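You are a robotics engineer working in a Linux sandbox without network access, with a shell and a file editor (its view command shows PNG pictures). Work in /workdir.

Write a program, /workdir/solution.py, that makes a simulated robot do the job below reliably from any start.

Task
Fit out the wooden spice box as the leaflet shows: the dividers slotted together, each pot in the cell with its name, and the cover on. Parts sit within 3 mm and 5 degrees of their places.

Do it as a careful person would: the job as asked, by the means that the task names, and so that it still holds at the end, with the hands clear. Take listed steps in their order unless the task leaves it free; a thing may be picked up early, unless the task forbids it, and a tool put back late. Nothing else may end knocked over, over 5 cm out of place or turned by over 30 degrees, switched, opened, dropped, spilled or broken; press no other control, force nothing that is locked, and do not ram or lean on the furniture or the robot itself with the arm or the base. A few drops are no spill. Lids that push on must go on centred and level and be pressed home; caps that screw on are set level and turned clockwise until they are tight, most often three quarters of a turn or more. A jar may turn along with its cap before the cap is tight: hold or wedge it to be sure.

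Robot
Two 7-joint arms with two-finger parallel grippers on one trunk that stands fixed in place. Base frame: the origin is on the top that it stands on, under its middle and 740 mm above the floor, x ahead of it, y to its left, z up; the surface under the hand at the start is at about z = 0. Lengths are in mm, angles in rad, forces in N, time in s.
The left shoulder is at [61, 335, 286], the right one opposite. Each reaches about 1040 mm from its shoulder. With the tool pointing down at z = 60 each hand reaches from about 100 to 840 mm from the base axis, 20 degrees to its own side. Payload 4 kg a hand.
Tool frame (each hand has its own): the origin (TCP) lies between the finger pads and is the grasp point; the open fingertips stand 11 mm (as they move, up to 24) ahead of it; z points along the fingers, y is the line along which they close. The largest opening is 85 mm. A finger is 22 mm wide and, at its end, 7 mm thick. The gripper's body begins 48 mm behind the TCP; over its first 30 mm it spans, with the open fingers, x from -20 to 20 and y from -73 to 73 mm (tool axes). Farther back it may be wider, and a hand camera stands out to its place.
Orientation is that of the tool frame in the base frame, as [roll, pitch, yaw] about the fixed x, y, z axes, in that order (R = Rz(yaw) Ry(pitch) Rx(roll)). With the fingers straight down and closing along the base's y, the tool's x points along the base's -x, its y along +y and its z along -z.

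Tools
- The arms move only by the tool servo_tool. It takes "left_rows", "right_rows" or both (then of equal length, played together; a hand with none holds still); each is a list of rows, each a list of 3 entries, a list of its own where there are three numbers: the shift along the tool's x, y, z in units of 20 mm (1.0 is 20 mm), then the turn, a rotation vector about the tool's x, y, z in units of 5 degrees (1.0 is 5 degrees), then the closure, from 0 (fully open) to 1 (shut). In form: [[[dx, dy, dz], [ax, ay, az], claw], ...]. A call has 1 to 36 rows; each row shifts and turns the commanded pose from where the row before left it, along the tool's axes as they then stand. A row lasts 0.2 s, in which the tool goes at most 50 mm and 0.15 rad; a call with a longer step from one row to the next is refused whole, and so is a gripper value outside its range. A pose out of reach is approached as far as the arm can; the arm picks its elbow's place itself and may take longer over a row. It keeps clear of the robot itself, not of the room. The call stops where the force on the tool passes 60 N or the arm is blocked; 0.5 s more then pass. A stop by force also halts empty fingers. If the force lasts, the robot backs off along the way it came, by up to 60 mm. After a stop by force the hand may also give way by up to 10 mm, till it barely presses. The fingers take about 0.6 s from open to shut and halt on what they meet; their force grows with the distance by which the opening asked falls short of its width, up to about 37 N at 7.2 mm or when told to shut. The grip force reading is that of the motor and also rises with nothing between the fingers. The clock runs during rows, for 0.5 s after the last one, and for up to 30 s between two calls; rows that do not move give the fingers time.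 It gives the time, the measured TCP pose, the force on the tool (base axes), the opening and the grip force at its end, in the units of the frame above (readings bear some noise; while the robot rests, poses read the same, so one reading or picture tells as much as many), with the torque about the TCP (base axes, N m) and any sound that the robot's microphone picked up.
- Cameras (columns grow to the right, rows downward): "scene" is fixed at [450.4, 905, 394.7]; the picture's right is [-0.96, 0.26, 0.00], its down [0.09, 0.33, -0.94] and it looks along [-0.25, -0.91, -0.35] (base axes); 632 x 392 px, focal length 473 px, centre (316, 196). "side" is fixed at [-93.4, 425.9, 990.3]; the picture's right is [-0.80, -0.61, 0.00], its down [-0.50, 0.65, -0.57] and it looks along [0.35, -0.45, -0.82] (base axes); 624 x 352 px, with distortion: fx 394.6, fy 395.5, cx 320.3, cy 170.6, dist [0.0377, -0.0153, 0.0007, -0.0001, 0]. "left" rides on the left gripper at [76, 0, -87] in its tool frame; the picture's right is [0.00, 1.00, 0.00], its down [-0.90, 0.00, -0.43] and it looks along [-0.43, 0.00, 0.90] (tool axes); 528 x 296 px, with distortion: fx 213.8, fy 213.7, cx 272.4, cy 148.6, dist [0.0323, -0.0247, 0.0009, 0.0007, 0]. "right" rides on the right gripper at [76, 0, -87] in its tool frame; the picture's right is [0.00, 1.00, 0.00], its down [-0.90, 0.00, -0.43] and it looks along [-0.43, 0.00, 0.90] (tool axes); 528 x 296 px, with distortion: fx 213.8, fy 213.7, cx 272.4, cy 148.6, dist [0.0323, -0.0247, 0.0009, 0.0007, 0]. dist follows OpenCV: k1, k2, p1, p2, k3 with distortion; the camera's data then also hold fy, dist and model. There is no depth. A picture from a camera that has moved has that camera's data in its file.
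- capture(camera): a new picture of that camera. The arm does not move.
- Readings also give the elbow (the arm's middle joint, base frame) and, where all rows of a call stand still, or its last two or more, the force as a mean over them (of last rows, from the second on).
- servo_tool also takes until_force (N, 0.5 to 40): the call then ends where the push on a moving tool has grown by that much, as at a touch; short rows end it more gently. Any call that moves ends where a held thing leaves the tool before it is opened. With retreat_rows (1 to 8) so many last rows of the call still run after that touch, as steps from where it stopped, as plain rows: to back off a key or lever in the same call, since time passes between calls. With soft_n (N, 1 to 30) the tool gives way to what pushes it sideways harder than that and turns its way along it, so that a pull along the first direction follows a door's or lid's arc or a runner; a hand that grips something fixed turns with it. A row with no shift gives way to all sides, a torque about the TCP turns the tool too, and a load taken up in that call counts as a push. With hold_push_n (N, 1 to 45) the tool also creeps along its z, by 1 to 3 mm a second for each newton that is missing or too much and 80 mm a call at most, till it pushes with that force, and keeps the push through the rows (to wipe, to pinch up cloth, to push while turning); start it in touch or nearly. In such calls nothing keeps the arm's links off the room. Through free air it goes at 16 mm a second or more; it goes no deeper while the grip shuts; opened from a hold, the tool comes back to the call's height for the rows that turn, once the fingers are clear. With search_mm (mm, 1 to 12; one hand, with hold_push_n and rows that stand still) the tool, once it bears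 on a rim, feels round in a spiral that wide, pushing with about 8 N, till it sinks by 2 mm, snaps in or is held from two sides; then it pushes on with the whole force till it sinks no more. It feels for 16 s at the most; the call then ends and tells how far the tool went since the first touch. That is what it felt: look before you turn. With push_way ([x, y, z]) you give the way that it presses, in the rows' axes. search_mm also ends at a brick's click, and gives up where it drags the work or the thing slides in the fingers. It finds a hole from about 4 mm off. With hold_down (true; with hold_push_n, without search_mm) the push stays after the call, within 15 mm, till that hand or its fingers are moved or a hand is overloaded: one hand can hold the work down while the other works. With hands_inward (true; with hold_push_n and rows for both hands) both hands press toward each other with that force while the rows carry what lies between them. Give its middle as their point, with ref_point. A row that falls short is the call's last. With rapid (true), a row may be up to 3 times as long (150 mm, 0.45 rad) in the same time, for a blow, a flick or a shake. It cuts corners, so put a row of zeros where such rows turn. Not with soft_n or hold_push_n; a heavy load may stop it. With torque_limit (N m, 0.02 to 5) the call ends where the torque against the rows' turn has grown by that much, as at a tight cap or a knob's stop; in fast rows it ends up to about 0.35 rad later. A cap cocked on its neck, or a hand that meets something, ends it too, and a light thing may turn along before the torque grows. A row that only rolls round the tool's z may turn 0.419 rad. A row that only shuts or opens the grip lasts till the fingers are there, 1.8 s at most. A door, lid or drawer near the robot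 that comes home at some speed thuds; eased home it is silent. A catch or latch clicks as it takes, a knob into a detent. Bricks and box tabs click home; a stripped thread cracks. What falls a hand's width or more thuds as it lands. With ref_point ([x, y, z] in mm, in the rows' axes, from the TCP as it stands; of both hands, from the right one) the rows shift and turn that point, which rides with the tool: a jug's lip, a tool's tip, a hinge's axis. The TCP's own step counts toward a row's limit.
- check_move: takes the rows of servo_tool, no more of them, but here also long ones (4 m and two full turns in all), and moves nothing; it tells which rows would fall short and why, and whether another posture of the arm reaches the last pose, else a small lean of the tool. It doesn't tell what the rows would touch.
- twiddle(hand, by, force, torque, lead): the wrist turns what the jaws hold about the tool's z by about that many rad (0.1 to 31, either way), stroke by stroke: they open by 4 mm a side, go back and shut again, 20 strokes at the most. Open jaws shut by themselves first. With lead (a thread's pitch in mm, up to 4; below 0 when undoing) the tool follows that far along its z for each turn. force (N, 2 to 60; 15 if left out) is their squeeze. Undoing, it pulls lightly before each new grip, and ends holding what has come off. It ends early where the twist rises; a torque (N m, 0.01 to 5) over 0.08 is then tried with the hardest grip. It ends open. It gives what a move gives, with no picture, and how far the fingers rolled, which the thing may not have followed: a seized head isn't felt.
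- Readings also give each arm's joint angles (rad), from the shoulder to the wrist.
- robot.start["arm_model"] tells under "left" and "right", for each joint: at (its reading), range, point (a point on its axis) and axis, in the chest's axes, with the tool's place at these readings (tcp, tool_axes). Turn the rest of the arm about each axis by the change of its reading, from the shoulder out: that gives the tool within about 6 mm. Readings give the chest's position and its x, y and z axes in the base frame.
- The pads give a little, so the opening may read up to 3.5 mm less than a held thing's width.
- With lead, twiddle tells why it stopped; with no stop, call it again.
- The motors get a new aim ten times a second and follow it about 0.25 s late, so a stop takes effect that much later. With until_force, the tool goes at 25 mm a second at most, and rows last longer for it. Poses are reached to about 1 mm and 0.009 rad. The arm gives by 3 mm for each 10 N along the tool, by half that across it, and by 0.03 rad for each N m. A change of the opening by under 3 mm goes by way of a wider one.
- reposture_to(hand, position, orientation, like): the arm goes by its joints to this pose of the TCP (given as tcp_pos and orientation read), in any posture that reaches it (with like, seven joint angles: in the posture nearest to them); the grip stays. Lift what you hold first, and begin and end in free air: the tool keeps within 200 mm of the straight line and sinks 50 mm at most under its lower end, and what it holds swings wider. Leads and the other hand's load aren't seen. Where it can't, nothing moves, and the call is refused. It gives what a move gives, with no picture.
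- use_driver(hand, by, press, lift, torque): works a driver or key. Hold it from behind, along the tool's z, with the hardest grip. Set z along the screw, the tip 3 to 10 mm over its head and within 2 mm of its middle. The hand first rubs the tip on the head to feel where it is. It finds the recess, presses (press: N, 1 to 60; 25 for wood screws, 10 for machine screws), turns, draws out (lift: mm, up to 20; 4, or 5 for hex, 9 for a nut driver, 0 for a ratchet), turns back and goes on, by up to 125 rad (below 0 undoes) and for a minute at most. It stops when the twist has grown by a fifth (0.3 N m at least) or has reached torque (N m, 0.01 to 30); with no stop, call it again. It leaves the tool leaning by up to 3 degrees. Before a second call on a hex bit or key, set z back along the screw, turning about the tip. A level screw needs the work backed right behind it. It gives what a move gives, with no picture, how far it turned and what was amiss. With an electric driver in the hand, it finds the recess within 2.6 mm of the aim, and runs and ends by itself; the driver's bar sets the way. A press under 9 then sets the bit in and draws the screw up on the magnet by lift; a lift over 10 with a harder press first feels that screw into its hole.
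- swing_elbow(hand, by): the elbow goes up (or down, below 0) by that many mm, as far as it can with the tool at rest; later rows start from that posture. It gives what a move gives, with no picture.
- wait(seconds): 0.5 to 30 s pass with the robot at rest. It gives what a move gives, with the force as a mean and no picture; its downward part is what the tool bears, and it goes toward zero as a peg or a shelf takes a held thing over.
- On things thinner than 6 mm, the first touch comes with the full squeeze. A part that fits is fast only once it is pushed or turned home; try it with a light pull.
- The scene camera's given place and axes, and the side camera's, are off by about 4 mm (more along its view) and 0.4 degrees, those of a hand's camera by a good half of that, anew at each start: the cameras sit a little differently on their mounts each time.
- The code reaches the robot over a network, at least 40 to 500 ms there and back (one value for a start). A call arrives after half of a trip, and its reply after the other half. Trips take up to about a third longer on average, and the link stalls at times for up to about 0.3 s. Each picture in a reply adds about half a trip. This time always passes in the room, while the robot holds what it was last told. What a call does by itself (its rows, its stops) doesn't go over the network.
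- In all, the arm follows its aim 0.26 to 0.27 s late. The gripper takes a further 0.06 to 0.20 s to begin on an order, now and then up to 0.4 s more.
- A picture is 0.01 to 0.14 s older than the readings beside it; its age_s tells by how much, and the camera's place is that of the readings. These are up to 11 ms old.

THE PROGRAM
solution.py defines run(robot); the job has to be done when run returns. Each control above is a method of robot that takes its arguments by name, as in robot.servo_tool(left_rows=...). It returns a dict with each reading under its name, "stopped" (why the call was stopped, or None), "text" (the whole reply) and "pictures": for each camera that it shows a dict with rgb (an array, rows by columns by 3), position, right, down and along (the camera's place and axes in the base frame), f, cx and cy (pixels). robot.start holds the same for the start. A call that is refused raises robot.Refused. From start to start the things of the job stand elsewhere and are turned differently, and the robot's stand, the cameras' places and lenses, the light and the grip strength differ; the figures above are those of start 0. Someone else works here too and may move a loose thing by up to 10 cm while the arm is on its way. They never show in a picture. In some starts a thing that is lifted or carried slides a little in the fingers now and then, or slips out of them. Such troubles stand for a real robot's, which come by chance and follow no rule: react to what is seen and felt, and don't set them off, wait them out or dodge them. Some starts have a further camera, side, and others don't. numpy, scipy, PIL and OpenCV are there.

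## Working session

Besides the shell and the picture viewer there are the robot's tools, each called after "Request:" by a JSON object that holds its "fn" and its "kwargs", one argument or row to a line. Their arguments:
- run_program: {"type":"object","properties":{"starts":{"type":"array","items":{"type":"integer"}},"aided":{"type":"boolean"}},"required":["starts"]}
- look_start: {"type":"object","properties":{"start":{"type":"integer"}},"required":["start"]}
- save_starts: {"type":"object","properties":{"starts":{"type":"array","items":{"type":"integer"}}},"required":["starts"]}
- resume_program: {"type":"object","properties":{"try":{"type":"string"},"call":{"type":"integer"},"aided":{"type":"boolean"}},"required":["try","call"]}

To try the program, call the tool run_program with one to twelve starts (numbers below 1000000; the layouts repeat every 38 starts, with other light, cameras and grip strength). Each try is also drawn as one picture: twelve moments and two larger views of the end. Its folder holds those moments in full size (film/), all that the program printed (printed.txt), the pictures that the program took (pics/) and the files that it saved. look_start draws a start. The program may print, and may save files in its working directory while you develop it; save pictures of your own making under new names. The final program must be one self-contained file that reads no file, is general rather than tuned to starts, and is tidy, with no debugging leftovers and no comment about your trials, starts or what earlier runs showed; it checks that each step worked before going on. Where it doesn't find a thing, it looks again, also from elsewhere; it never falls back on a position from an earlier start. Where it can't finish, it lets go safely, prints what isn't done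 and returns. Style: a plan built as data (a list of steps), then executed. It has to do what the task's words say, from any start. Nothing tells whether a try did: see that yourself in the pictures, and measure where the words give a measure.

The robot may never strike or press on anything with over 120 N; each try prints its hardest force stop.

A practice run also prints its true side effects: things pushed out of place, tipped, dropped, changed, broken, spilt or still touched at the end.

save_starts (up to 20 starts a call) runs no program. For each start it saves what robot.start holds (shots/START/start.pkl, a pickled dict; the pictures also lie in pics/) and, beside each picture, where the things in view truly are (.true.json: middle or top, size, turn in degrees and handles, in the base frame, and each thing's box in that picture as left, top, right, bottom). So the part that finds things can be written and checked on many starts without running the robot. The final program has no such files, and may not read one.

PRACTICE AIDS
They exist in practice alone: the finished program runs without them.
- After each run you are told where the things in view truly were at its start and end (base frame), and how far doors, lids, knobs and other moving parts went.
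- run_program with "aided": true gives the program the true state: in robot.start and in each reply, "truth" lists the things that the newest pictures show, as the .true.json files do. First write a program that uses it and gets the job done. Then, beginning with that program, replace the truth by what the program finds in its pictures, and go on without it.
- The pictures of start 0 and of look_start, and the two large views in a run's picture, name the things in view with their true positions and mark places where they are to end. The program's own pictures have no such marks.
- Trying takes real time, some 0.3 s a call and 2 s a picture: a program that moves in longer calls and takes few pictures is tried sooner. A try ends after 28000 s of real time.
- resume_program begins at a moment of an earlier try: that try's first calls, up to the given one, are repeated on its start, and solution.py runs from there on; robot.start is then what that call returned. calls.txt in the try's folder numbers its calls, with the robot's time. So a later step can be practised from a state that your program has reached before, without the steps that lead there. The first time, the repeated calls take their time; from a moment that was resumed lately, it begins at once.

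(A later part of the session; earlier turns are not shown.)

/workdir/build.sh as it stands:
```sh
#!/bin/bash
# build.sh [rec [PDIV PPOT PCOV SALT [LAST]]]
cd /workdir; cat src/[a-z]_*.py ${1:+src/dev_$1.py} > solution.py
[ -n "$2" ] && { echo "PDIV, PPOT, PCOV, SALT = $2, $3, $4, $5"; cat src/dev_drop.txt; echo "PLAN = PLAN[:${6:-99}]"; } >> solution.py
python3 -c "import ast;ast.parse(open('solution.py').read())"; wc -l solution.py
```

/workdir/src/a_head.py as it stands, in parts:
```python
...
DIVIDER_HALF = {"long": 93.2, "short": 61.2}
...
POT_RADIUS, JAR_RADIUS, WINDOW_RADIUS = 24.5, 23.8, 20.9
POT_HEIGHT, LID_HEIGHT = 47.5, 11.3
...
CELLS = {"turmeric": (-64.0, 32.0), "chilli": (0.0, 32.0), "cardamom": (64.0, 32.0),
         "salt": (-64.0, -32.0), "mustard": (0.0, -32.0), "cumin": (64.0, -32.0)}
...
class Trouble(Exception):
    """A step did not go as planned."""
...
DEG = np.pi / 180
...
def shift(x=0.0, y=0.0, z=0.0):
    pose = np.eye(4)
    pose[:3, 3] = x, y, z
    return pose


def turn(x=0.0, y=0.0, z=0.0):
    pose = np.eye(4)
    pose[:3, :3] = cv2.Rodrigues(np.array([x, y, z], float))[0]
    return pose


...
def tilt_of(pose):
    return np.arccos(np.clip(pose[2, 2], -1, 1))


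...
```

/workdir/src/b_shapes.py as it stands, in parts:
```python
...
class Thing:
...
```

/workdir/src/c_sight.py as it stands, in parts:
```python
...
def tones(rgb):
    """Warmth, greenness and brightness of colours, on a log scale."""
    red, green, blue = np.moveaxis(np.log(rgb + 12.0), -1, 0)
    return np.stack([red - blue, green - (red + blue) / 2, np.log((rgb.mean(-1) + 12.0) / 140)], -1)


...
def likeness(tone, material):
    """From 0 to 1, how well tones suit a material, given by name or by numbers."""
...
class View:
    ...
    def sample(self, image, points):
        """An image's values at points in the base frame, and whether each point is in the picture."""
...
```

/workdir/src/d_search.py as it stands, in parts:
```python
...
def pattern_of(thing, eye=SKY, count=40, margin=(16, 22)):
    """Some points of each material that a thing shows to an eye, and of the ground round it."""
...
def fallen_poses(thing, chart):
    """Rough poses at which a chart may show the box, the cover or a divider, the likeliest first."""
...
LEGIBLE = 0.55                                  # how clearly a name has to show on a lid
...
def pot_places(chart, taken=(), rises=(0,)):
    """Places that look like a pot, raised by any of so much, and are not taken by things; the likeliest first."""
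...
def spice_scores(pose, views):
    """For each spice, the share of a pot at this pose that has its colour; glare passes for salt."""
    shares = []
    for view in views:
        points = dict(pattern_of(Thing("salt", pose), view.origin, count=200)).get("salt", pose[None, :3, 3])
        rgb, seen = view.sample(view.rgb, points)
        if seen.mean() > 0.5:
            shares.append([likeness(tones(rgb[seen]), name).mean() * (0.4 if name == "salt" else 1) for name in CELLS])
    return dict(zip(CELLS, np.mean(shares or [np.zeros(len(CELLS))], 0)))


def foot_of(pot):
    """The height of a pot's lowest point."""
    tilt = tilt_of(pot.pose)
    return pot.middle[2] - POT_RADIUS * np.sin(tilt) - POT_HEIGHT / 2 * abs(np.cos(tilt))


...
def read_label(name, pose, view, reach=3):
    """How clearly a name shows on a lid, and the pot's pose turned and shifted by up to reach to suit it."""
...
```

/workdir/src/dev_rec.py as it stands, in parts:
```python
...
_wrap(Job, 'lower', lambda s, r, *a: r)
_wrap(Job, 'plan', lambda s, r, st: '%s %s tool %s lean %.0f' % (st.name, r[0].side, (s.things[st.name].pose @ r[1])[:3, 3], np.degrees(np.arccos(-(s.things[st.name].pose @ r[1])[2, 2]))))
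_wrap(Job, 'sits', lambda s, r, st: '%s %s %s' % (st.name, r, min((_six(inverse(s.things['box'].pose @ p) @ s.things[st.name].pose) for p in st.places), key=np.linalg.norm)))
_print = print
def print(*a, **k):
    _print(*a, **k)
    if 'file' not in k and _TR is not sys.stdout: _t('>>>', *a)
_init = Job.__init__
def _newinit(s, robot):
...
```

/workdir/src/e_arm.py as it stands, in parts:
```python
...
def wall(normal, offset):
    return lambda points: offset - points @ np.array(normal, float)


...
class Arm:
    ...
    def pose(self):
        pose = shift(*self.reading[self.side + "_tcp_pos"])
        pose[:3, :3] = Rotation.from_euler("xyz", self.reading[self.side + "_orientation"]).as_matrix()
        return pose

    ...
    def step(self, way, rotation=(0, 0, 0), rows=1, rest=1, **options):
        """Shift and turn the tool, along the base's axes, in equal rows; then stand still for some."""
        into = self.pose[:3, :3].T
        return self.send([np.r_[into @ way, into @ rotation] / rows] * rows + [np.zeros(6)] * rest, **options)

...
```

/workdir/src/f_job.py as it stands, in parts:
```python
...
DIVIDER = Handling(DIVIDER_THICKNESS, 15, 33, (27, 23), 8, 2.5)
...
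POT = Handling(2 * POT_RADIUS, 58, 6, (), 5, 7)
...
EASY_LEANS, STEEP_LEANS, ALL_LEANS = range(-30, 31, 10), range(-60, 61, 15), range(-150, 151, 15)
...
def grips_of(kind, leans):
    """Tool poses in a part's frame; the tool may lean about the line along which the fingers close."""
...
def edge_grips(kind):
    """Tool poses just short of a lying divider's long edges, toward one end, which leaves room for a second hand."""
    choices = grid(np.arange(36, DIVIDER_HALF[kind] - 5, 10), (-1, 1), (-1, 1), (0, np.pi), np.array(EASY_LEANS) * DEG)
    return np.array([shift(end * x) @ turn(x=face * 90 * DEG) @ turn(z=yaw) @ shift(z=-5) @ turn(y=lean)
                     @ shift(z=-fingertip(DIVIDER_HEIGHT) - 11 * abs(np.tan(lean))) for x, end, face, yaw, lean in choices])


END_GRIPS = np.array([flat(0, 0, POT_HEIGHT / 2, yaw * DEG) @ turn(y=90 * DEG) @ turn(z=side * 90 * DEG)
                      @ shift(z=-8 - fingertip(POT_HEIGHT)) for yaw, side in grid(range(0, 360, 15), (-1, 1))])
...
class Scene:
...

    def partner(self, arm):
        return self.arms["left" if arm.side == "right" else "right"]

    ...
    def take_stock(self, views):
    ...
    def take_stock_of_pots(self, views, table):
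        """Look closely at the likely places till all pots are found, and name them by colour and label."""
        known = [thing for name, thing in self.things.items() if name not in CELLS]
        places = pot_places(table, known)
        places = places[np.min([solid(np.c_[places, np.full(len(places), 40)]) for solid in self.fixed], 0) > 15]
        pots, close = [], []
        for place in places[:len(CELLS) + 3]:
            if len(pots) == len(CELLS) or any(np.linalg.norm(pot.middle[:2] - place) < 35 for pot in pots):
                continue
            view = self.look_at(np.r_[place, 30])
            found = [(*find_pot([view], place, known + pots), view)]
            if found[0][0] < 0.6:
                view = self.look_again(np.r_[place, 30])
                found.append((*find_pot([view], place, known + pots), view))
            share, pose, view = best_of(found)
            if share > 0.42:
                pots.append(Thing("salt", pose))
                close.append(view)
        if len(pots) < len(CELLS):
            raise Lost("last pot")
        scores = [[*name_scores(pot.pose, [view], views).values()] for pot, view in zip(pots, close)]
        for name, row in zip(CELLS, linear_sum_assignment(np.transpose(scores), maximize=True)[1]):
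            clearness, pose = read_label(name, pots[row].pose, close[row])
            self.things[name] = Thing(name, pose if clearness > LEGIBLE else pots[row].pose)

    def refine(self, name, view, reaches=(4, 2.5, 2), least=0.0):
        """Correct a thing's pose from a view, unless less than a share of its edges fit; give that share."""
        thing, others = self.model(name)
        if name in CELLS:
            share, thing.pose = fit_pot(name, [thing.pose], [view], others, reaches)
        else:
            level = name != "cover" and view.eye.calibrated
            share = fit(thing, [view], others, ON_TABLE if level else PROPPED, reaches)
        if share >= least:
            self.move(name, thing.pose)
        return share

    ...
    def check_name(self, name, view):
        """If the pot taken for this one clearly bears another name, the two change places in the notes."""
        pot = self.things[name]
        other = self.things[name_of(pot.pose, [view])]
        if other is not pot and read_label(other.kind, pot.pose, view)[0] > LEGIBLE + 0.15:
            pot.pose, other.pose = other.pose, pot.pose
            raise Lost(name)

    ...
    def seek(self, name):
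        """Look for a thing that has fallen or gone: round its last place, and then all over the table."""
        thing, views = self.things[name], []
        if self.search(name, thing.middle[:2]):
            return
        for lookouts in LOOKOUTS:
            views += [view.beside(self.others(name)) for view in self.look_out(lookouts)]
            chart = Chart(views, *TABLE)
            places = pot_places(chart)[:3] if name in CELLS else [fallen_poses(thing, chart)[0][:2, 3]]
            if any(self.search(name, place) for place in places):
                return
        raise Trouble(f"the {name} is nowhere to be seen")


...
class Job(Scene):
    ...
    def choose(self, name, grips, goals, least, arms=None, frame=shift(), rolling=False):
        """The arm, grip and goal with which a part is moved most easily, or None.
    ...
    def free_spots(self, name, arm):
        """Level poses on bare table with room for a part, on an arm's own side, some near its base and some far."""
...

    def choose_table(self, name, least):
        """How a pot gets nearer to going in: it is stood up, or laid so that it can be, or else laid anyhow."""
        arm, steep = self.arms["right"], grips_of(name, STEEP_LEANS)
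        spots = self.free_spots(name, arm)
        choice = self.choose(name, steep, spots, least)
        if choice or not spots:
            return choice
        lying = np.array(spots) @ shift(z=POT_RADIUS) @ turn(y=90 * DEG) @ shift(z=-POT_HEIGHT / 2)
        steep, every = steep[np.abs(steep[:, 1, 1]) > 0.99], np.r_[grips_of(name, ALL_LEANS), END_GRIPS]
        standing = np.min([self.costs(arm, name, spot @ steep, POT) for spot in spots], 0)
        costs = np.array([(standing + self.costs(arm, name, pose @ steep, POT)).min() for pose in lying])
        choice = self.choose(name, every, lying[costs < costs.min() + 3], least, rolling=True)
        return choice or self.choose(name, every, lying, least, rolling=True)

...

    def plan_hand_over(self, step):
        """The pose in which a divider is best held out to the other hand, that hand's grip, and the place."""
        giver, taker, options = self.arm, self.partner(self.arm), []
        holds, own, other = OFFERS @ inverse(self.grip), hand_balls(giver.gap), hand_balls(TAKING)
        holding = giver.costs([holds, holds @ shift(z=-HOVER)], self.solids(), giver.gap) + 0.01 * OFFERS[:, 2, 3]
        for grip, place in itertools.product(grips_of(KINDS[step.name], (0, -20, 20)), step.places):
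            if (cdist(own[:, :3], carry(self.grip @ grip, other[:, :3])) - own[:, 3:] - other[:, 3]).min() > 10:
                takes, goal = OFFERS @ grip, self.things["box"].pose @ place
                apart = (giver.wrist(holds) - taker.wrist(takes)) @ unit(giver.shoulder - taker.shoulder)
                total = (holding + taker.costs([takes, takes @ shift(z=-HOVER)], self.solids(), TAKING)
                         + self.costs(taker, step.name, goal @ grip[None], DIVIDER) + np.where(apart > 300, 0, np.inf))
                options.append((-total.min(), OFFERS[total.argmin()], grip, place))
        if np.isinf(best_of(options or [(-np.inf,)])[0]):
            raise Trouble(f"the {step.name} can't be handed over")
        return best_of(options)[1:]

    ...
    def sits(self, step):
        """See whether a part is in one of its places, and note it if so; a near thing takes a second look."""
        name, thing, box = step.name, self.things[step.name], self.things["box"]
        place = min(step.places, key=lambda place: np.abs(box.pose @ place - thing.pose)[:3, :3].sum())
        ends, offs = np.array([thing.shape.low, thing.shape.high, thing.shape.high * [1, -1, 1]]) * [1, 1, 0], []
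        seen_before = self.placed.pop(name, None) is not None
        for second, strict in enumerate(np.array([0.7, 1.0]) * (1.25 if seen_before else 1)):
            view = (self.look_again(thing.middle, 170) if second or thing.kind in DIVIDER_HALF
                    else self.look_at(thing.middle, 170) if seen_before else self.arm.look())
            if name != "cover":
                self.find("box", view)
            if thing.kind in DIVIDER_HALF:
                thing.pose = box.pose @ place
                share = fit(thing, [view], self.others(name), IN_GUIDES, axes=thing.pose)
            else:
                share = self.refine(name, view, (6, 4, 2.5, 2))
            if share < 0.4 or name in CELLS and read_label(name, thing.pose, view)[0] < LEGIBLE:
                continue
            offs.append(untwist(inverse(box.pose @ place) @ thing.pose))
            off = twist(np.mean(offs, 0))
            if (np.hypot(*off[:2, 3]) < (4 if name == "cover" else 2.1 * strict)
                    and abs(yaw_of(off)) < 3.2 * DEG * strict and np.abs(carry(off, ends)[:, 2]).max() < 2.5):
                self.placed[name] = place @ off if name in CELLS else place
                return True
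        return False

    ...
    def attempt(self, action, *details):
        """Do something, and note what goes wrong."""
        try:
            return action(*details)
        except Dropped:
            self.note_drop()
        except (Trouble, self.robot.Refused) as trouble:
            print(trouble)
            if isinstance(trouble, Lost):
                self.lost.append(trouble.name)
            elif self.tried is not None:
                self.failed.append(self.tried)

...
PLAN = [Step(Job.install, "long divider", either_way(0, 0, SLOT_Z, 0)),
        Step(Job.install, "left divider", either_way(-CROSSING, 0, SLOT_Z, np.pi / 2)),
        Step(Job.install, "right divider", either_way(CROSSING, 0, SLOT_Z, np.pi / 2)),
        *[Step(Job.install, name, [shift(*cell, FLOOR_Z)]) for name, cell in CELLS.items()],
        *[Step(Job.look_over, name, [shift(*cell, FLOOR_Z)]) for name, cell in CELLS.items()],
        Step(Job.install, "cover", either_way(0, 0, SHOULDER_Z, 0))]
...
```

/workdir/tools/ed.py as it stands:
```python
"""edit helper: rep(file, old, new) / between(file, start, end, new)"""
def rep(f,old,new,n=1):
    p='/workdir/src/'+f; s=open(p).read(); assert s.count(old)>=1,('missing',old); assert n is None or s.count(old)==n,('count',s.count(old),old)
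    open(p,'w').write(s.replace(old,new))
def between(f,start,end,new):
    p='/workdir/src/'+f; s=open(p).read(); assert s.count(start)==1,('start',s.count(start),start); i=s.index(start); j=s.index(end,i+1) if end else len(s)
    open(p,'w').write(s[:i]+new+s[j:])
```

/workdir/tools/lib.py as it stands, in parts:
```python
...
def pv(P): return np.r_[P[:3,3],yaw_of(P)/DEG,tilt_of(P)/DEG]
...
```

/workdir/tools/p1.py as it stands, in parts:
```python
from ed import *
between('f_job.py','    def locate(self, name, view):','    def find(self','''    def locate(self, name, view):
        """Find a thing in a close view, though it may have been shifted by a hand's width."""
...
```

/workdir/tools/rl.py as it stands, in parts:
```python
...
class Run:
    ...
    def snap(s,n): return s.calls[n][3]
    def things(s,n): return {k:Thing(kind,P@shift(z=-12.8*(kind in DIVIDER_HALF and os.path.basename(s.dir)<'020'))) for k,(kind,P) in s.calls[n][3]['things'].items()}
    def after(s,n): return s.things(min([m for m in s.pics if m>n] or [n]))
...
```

```bash
cd /workdir/tools; python3 - <<'E'
from ed import *
between('d_search.py','''    shares = []
    for view in views:''','''def foot_of''','''    samples = []
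    for view in views:
        points = dict(pattern_of(Thing("salt", pose), view.origin, count=200)).get("salt", pose[None, :3, 3])
        rgb, seen = view.sample(view.rgb, points)
        samples.append(rgb[seen])
    tone = tones(np.vstack(samples))
    return {name: likeness(tone, name).sum() / max(len(tone), 50) * (0.4 if name == "salt" else 1) for name in CELLS}


''')
rep('f_job.py','''        places = pot_places(table, known)
        places = places[np.min([solid(np.c_[places, np.full(len(places), 40)]) for solid in self.fixed], 0) > 15]
        pots, close = [], []
        for place in places[:len(CELLS) + 3]:
''','''        pots, close = [], []
        for place in self.in_the_open(pot_places(table, known))[:len(CELLS) + 3]:
''')
rep('f_job.py','''    def partner(self, arm):''','''    def in_the_open(self, places):
        """Those of some places that are not in the robot, the leaflet's stand or a wall."""
        return places[np.min([solid(np.c_[places, np.full(len(places), 25)]) for solid in self.fixed], 0) > 5]

    def partner(self, arm):''')
rep('f_job.py','''            places = pot_places(chart)[:3] if name in CELLS else [fallen_poses(thing, chart)[0][:2, 3]]
''','''            if name in CELLS:
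                places = self.in_the_open(pot_places(chart, [self.things[pot] for pot in CELLS if pot != name]))[:3]
            else:
                places = [pose[:2, 3] for pose in fallen_poses(thing, chart)[:1]]
''')
between('f_job.py','''    def choose_table(self''','''    def plan_hand_over''','''    def handiest(self, name, starts, goals, grips, arms):
        """Those of some poses from which a pot gets most easily to one of the goals."""
        costs = np.full(len(starts), np.inf)
        for arm in arms:
            leaving = np.min([self.costs(arm, name, goal @ grips, POT) for goal in goals], 0)
            able = np.isfinite(leaving)
            if able.any():
                taking = np.array([self.costs(arm, name, start @ grips[able], POT) for start in starts])
                costs = np.minimum(costs, (taking + leaving[able]).min(1))
        return starts[costs < costs.min() + 3]

    def choose_table(self, step, least):
        """How a pot gets nearer to going in: it is stood where it can, or laid so that it can be stood, or anyhow."""
        name, arm, steep = step.name, self.arms["right"], grips_of(step.name, STEEP_LEANS)
        spots, cell = np.array(self.free_spots(name, arm)), self.things["box"].pose @ step.places[0]
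        if not len(spots):
            return None
        handy = self.handiest(name, spots, [cell], grips_of(name, EASY_LEANS), self.arms.values())
        choice = self.choose(name, steep, handy, least)
        if choice or tilt_of(self.things[name].pose) < 20 * DEG and not len(handy):
            return choice
        lying = spots @ shift(z=POT_RADIUS) @ turn(y=90 * DEG) @ shift(z=-POT_HEIGHT / 2)
        steep, every = steep[np.abs(steep[:, 1, 1]) > 0.99], np.r_[grips_of(name, ALL_LEANS), END_GRIPS]
        return (self.choose(name, grips_of(name, STEEP_LEANS), spots, least)
                or self.choose(name, every, self.handiest(name, lying, spots, steep, [arm]), least, rolling=True)
                or self.choose(name, every, lying, least, rolling=True))

    def plan(self, step):
        """Arm, grip and goal for a step; the goal is one of its places or else a pose on the table.

        A pot that can't go straight in is first stood or laid on the table; a lying divider is only lifted.
        """
        name, thing, box = step.name, self.things[step.name], self.things["box"]
        grips = grips_of(thing.kind, EASY_LEANS)
        for least in (0, -6):                   # where there is no other way, a finger may brush past a neighbour
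            choice = self.choose(name, grips, step.places, least, frame=box.pose)
            if choice is None and thing.kind in DIVIDER_HALF:
                givers = [self.partner(arm) for arm in self.arms.values()
                          if np.isfinite(self.costs(arm, name, box.pose @ step.places[0] @ grips, DIVIDER)).any()]
                choice = (self.choose(name, edge_grips(thing.kind), [thing.pose], least, givers)
                          or self.choose(name, edge_grips(thing.kind), [thing.pose], least))
            if choice is None and name in CELLS:
                choice = self.choose_table(step, least)
            if choice:
                return choice
        raise Trouble(f"no hand can move the {name}")

''')
E
cat dry.py | head -120; cat dryv.sh
```

```text
from lib import *
from truth import truth
import time,types,sys
class Fake:
    class Refused(Exception): pass
    def __init__(s,st):
        s.start=st; s.r=dict(st); s.job=None; s.rows=0; s.calls=0; s.pics=0; s.minroom=1e9
    def servo_tool(s,left_rows=None,right_rows=None,until_force=None):
        side='left' if left_rows else 'right'; a=s.job.arms[side]; a.reading=s.r; P=a.pose; stop=None; rows=left_rows or right_rows
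        assert len(rows)<=36; s.rows+=len(rows); s.calls+=1
        for d,w,c in rows:
            d=np.array(d)*20; w=np.array(w)*5*DEG; assert np.linalg.norm(d)<=50 and np.linalg.norm(w)<=.15,(d,w)
            P=P@twist(np.r_[d,w]); j=s.job
            if until_force and j.held and (P[:3,:3]@d)[2]<0:
                t=j.things[j.held]; foot=carry(P@j.grip,[0,0,t.shape.low[2]]); foot[2]-=POT_RADIUS*np.sin(tilt_of(P@j.grip))*(t.kind in CELLS); inb=np.linalg.norm(foot[:2]-j.things['box'].pose[:2,3])<90
                if foot[2]<((SHOULDER_Z if t.kind=='cover' else FLOOR_Z) if inb else 0): stop='force'; break
        r=dict(s.r); r[side+'_tcp_pos']=P[:3,3]; r[side+'_orientation']=Rotation.from_matrix(P[:3,:3]).as_euler('xyz'); r['stopped']=stop
        r[side+'_elbow']=a.elbow(a.wrist(P)); r[side+'_finger_gap']=max(85*(1-c),(a.width or 4) if c==1 else 0); r[side+'_ft_force']=[0,0,0]; r[side+'_joint angles']=a.joints(P); s.r=r
        return r
    def reposture_to(s,hand,position,orientation,like):
        a=s.job.arms[hand]; r=dict(s.r); r[hand+'_tcp_pos']=position; r[hand+'_orientation']=orientation; s.r=a.reading=r; r[hand+'_elbow']=a.elbow(a.wrist(a.pose)); r[hand+'_joint angles']=like; return r
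def _look(a): a.robot.pics+=1; return types.SimpleNamespace(tool=a.pose)
Arm.look=_look
class Dry(Job):
    def sits(s,step):
        t=s.things[step.name]; b=s.things['box']
        if t.kind in DIVIDER_HALF: s.look_again(t.middle,170)
        if step.name in s.placed: s.look_at(t.middle,170)
        s.placed[step.name]=min(step.places,key=lambda p:np.abs(b.pose@p-t.pose)[:3,:3].sum()); t.pose=b.pose@s.placed[step.name]; return True
    def locate(s,n,v): pass
    def refine(s,*a,**k): return 1
    def check_hold(s,v):
        w=s.partner(s.arm); t=s.things[s.held]
        if t.kind in DIVIDER_HALF and w.at(PARKED[w.side]):
            s.post_watcher(); d=carry(w.pose,CAMERA_AT)-t.middle*[1,1,0]-[0,0,60]; s.log[-1]+='(%d,%.2f,%.2f)'%(np.linalg.norm(d),abs(unit(d)@t.pose[:3,1]),unit(d)[2])
    def calibrate(s,arm):
        if arm.eye.calibrated: return
        for h,sl,ro in ((200,.3,-1.5),(200,.75,0),(140,.35,0),(180,.3,1.5)): s.look_at(s.things['box'].middle,h,sl,ro,[arm])
        arm.eye.calibrated=True
    def take_stock(s,views):
        if s.things: return
        T=s.T; sh=iter(['left divider','right divider']); rng=s.rng
        L=[t for t in T if 'leaflet' in t['name']][0]; F=tpose(L)@shift(y=-96.5); s.things['leaflet']=Thing('leaflet',F@turn(x=-LEAFLET_LEAN))
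        a=round((L['yaw']+90)/45)*45*DEG; w=np.array([np.cos(a),np.sin(a),0]); v=np.cross(w,[0,0,1]); s.fixed+=[wall(w,w@F[:3,3]+215),wall(v,v@F[:3,3]+float(os.environ.get('SW',790))),Thing('stand',F).distance]
        for t in true_things(T):
            n={'long':'long divider'}.get(t.kind,t.kind) if t.kind!='short' else next(sh)
            if t.kind in CELLS and t.t['tilt']: t.pose=flat(*t.t['centre'],rng.uniform(0,6.3))@turn(y=t.t['tilt']*DEG)@shift(z=-POT_HEIGHT/2)@turn(z=rng.uniform(0,6.3))
            elif t.kind in CELLS: t.pose=t.pose@turn(z=rng.uniform(0,6.3))
            if t.kind in CELLS and not t.t['tilt'] and rng.uniform()<float(os.environ.get('INV',0)): t.pose=t.pose@shift(z=POT_HEIGHT)@DOWN
            if t.kind in CELLS and not t.t['tilt'] and rng.uniform()<float(os.environ.get('LAY',0)): t.pose=t.pose@shift(z=POT_RADIUS)@turn(y=90*DEG)@shift(z=-POT_HEIGHT/2)@turn(z=rng.uniform(0,6.3))
            s.things[n]=t
        C=Chart([],(450,-110),(540,790),4); P=np.dstack([C.places,np.zeros(C.places.shape[:2])]); ok=(P@v<v@F[:3,3]+780)&(P@w<w@F[:3,3]+200)&(P@w>w@F[:3,3]-630)
        for t in T:
            l=np.abs(carry(inverse(tpose(t)),P)); ok&=~((l[...,0]<t['size'][0]/2)&(l[...,1]<t['size'][1]/2))
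        C.maps['table',0]=ok*1.; s.table=C
        for n in CELLS: s.look_at(s.things[n].middle)
    def try_step(s,step):
        if s.table is None: s.survey()
        t=s.things.get(step.name)
        if os.environ.get('LIE') and t.kind in DIVIDER_HALF and not hasattr(t,'fell'):
            t.fell=1
            for _ in range(99):
                p=t.middle+s.rng.uniform(0,1)*(s.things['box'].middle-t.middle)+s.rng.normal(0,40,3); q=Thing(t.kind,flat(*p[:2],2,s.rng.uniform(0,6.3))@turn(x=s.rng.choice([-1,1])*np.pi/2))
                if min(so(q.corners.reshape(-1,3)).min() for so in s.solids(step.name)[1:])>12: break
            t.pose=q.pose
        return super().try_step(step)
    def seek(s,n):
        t=s.things[n]; print('   seek',n,pv(t.pose),[(k,int(so(t.corners.reshape(-1,3)).min())) for k,so in enumerate(s.solids(n)) if so(t.corners.reshape(-1,3)).min()<90])
    def hand_over(s,step):
        g=super().hand_over(step); s.log[-1]+='>%s@%s'%(s.arm.side[0],s.arm.pose[:3,3].round(-1).astype(int).tolist()); return g
    def pick_up(s,step):
        g=super().pick_up(step); lean=np.degrees(np.arccos(-s.arm.pose[2,2]))
        s.log.append(step.name[:4]+':'+s.arm.side[0]+('/%d'%lean if lean>3 else '')); return g
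    def set_aside(s,g): s.log[-1]+='*'; super().set_aside(g)
import os
if os.environ.get('WHY'):
  _r=Arm.route
  def route(a,s,e,S):
    p=_r(a,s,e,S)
    if p is None:
        print('NOROUTE',a.side,s[:3,3],s[:3,2],'roll %.1f'%a.roll(s),'->',e[:3,3],e[:3,2],'roll %.1f'%a.roll(e))
        for rb in(0,1):
            P=np.array([s]+a.sweep(shift(z=max(0,150-s[2,3]))@s,shift(z=max(0,150-e[2,3]))@e,rb)[::2]+[e]); R=np.array([a.room(P,[x],a.balls) for x in S])
            print('   ',a.reaches(P)*1,R.min(0).astype(int),R.argmin(0))
    return p
  Arm.route=route
for n in map(int,sys.argv[1:]):
    R=Fake(pickle.load(open(f'/workdir/shots/{n%38}/start.pkl','rb'))); J=Dry(R); R.job=J; J.T=truth(n%38); J.rng=np.random.default_rng(n); J.log=[]; t0=time.time()
    J.rise(); ok=all(J.carry_out(st) for st in PLAN[:3 if os.environ.get('LIE') else 99]); J.stand_clear()
    print(n,'OK' if ok else 'FAIL',' '.join(J.log),'| %ds %d calls %d pics cpu %.0f'%(R.rows*.2+R.calls*.8,R.calls,R.pics,time.time()-t0),flush=True)
cd /workdir/tools; export OMP_NUM_THREADS=1; o=${1:-0}; (python3 -W ignore dry.py $(seq $o 2 $((o+37))) > ../tmp/d0.txt 2>&1 & python3 -W ignore dry.py $(seq $((o+1)) 2 $((o+37))) > ../tmp/d1.txt 2>&1; wait)
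cat ../tmp/d0.txt ../tmp/d1.txt | grep -v '^[0-9]* OK' | sort | uniq -c | cut -c1-200; echo OK: $(cat ../tmp/d?.txt | grep -c '^[0-9]* OK')
```

```bash
cd /workdir/tools; python3 - <<'E'
from ed import *
between('f_job.py','''    def handiest(self''','''    def plan(self''','''    def handiest(self, name, starts, goals, grips, least):
        """Those of some poses from which the right hand brings a pot most easily to one of the goals."""
        arm = self.arms["right"]
        leaving = np.min([self.costs(arm, name, goal @ grips, POT, least) for goal in goals], 0)
        grips, leaving = grips[np.isfinite(leaving)], leaving[np.isfinite(leaving)]
        costs = np.array([(self.costs(arm, name, start @ grips, POT) + leaving).min(initial=np.inf) for start in starts])
        return starts[costs < costs.min() + 3]

    def choose_table(self, step, least):
        """How a pot gets nearer to going in: it is stood up, or laid so that it can be, or else laid anyhow."""
        name, cell = step.name, self.things["box"].pose @ step.places[0]
        spots, steep = np.array(self.free_spots(name, self.arms["right"])), grips_of(name, STEEP_LEANS)
        if not len(spots):
            return None
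        choice = self.choose(name, steep, self.handiest(name, spots, [cell], grips_of(name, EASY_LEANS), least), least)
        choice = choice or self.choose(name, steep, spots, least)
        lying = spots @ shift(z=POT_RADIUS) @ turn(y=90 * DEG) @ shift(z=-POT_HEIGHT / 2)
        steep, every = steep[np.abs(steep[:, 1, 1]) > 0.99], np.r_[grips_of(name, ALL_LEANS), END_GRIPS]
        choice = choice or self.choose(name, every, self.handiest(name, lying, spots, steep, 0), least, rolling=True)
        return choice or self.choose(name, every, lying, least, rolling=True)

''')
E
cat > p27.py <<'E'
from rl import *
import types,time
R=Run('022_start27'); n=438; J=Job(types.SimpleNamespace(start=R.start)); J.things=R.after(n); J.placed=R.snap(n)['placed']
ns=[m for m in R.pics if R.snap(m)['who'][-1]=='look_out'][:5]; V=[R.view(m) for m in ns]
keep=J.things; J.things={}; J.take_stock_of_pots=lambda *a:None; J.take_stock(V); J.things=keep
for a in J.arms.values(): a.eye.calibrated=True; a.reading=R.calls[n-1][2]
st=[s for s in PLAN if s.name=='cumin'][0]; g=grips_of('cumin',EASY_LEANS); cell=J.things['box'].pose@st.places[0]; print(pv(cell))
for a in J.arms.values():
  for least in (0,-6):
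    c=J.costs(a,'cumin',cell@g,POT,least); print(a.side,least,np.isfinite(c).sum(),np.sort(c)[:5])
t=time.time(); print(J.plan(st),time.time()-t)
E
python3 p27.py
```

```text
[ 201.33 -204.18    8.48  -87.25    0.  ]
left 0 60 [0.49 0.84 0.91 0.99 1.11]
left -6 92 [0.49 0.84 0.91 0.99 1.11]
right 0 11 [3.93 4.65 4.69 4.71 5.65]
right -6 19 [3.93 4.65 4.69 4.71 4.85]
(<lib.Arm object at 0x7f4dfbb4c550>, array([[ 0.5 , -0.87,  0.  ,  0.  ],
       [-0.87, -0.5 ,  0.  ,  0.  ],
       [ 0.  ,  0.  , -1.  , 54.17],
       [ 0.  ,  0.  ,  0.  ,  1.  ]]), array([[   0.87,   -0.5 ,    0.  ,  510.  ],
       [   0.5 ,    0.87,    0.  , -588.  ],
       [   0.  ,    0.  ,    1.  ,    0.  ],
       [   0.  ,    0.  ,    0.  ,    1.  ]])) 5.800277471542358
```

```bash
cd /workdir/tools; cat >> p27.py <<'E'
a=J.arms['right']; pick=J.costs(a,'cumin',J.things['cumin'].pose@g,POT); leave=J.costs(a,'cumin',cell@g,POT)
print('finite picks',np.isfinite(pick).sum(),'both',np.isfinite(pick+leave).sum(),'ranks',np.argsort(np.argsort(pick))[np.isfinite(pick+leave)])
E
python3 p27.py | tail -1; grep -n "def choose(" -A20 ../src/f_job.py
```

```text
finite picks 103 both 8 ranks [90 86 84 89 88 64 68 80]
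416:    def choose(self, name, grips, goals, least, arms=None, frame=shift(), rolling=False):
417-        """The arm, grip and goal with which a part is moved most easily, or None.
418-
419-        The goals are given in frame. With rolling, each is turned about the part's own axis to suit the grip.
420-        """
421-        picks, handling, options = self.things[name].pose @ grips, handling_of(KINDS[name], grips[0]), []
422-        rolls = np.array([turn(z=-np.arctan2(grip[1, 2], grip[0, 2]) * rolling) for grip in grips])
423-        for arm in arms or self.arms.values():
424-            costs = self.costs(arm, name, picks, handling, least) + 1.0 * (not arm.eye.calibrated)
425-            costs += 0.3 * np.abs(arm.roll(picks) - arm.roll(arm.pose)) if arm is self.arm else 1.5
426-            costs += 1.5 * np.abs(grips[:, 1, 1]) * (name == "cover") + 2 * (name in CELLS and arm.side == "left")
427-            good = np.argsort(costs)[:min(np.isfinite(costs).sum(), 50)]
428-            for goal in goals if len(good) else ():
429-                total = costs[good] + self.costs(arm, name, frame @ goal @ rolls[good] @ grips[good], handling)
430-                best = good[total.argmin()]
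431-                options.append((-total.min(), arm, grips[best], goal @ rolls[best]))
432-        best = best_of(options or [(-np.inf,)])
433-        return best[1:] if np.isfinite(best[0]) else None
434-
435-    def free_spots(self, name, arm):
436-        """Level poses on bare table with room for a part, on an arm's own side, some near its base and some far."""
```

```bash
cd /workdir/tools; python3 - <<'E'
from ed import *
rep('f_job.py','''            good = np.argsort(costs)[:min(np.isfinite(costs).sum(), 50)]
            for goal in goals if len(good) else ():
                total = costs[good] + self.costs(arm, name, frame @ goal @ rolls[good] @ grips[good], handling)
''','''            good = np.argsort(costs)[:min(np.isfinite(costs).sum(), 7000 // max(len(goals), 1))]
            for goal in goals if len(good) else ():
                total = costs[good] + self.costs(arm, name, frame @ goal @ rolls[good] @ grips[good], handling, least)
''')
rep('f_job.py','''            if share < 0.4 or name in CELLS and read_label(name, thing.pose, view)[0] < LEGIBLE:
                continue
''','''            if share < 0.4 or name in CELLS and read_label(name, thing.pose, view)[0] < LEGIBLE:
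                continue
            if name in CELLS:
                self.check_name(name, view)
''')
E
python3 p27.py | tail -8; bash dryv.sh 0
```

```text
(<lib.Arm object at 0x7f11fd878550>, array([[-0.94,  0.  ,  0.34, -4.93],
       [ 0.  ,  1.  ,  0.  ,  0.  ],
       [-0.34,  0.  , -0.94, 52.34],
       [ 0.  ,  0.  ,  0.  ,  1.  ]]), array([[  1. ,   0. ,   0. ,  64. ],
       [  0. ,   1. ,   0. , -32. ],
       [  0. ,   0. ,   1. ,   8.5],
       [  0. ,   0. ,   0. ,   1. ]])) 0.10297632217407227
finite picks 103 both 8 ranks [90 86 84 89 88 64 68 80]
OK: 38
```

```bash
cd /workdir/tools; python3 - <<'E'
from ed import *
rep('f_job.py','''            if name in CELLS:
                self.check_name(name, view)
            offs.append''','''            offs.append''')
rep('f_job.py','''        """Do something, and note what goes wrong."""''','''        """Do something, and note what goes wrong; a picture on which the arithmetic fails is trouble like any other."""''')
rep('f_job.py','''        except (Trouble, self.robot.Refused) as trouble:''','''        except (Trouble, self.robot.Refused, ValueError, IndexError, cv2.error) as trouble:''')
rep('dev_rec.py','''np.degrees(np.arccos(-(s.things[st.name].pose @ r[1])[2, 2]))''','''np.degrees(np.arccos(np.clip(-(s.things[st.name].pose @ r[1])[2, 2], -1, 1)))''')
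rep('dev_rec.py','''    _print(*a, **k)
''','''    _print(*a, **k)
    if a and isinstance(a[0], (ValueError, IndexError, cv2.error)) and 'file' not in k: _print('BUG', traceback.format_exc())
''')
E
cd /workdir; ./build.sh rec 0.45 0.3 0.5 1; cp -r src hist/v9; cd tools; INV=0.15 LAY=0.3 bash dryv.sh 38
```

```text
2163 solution.py
Still running in the background as job /tmp/bash_jobs.1000/36744574b59d (pid 9561).
```

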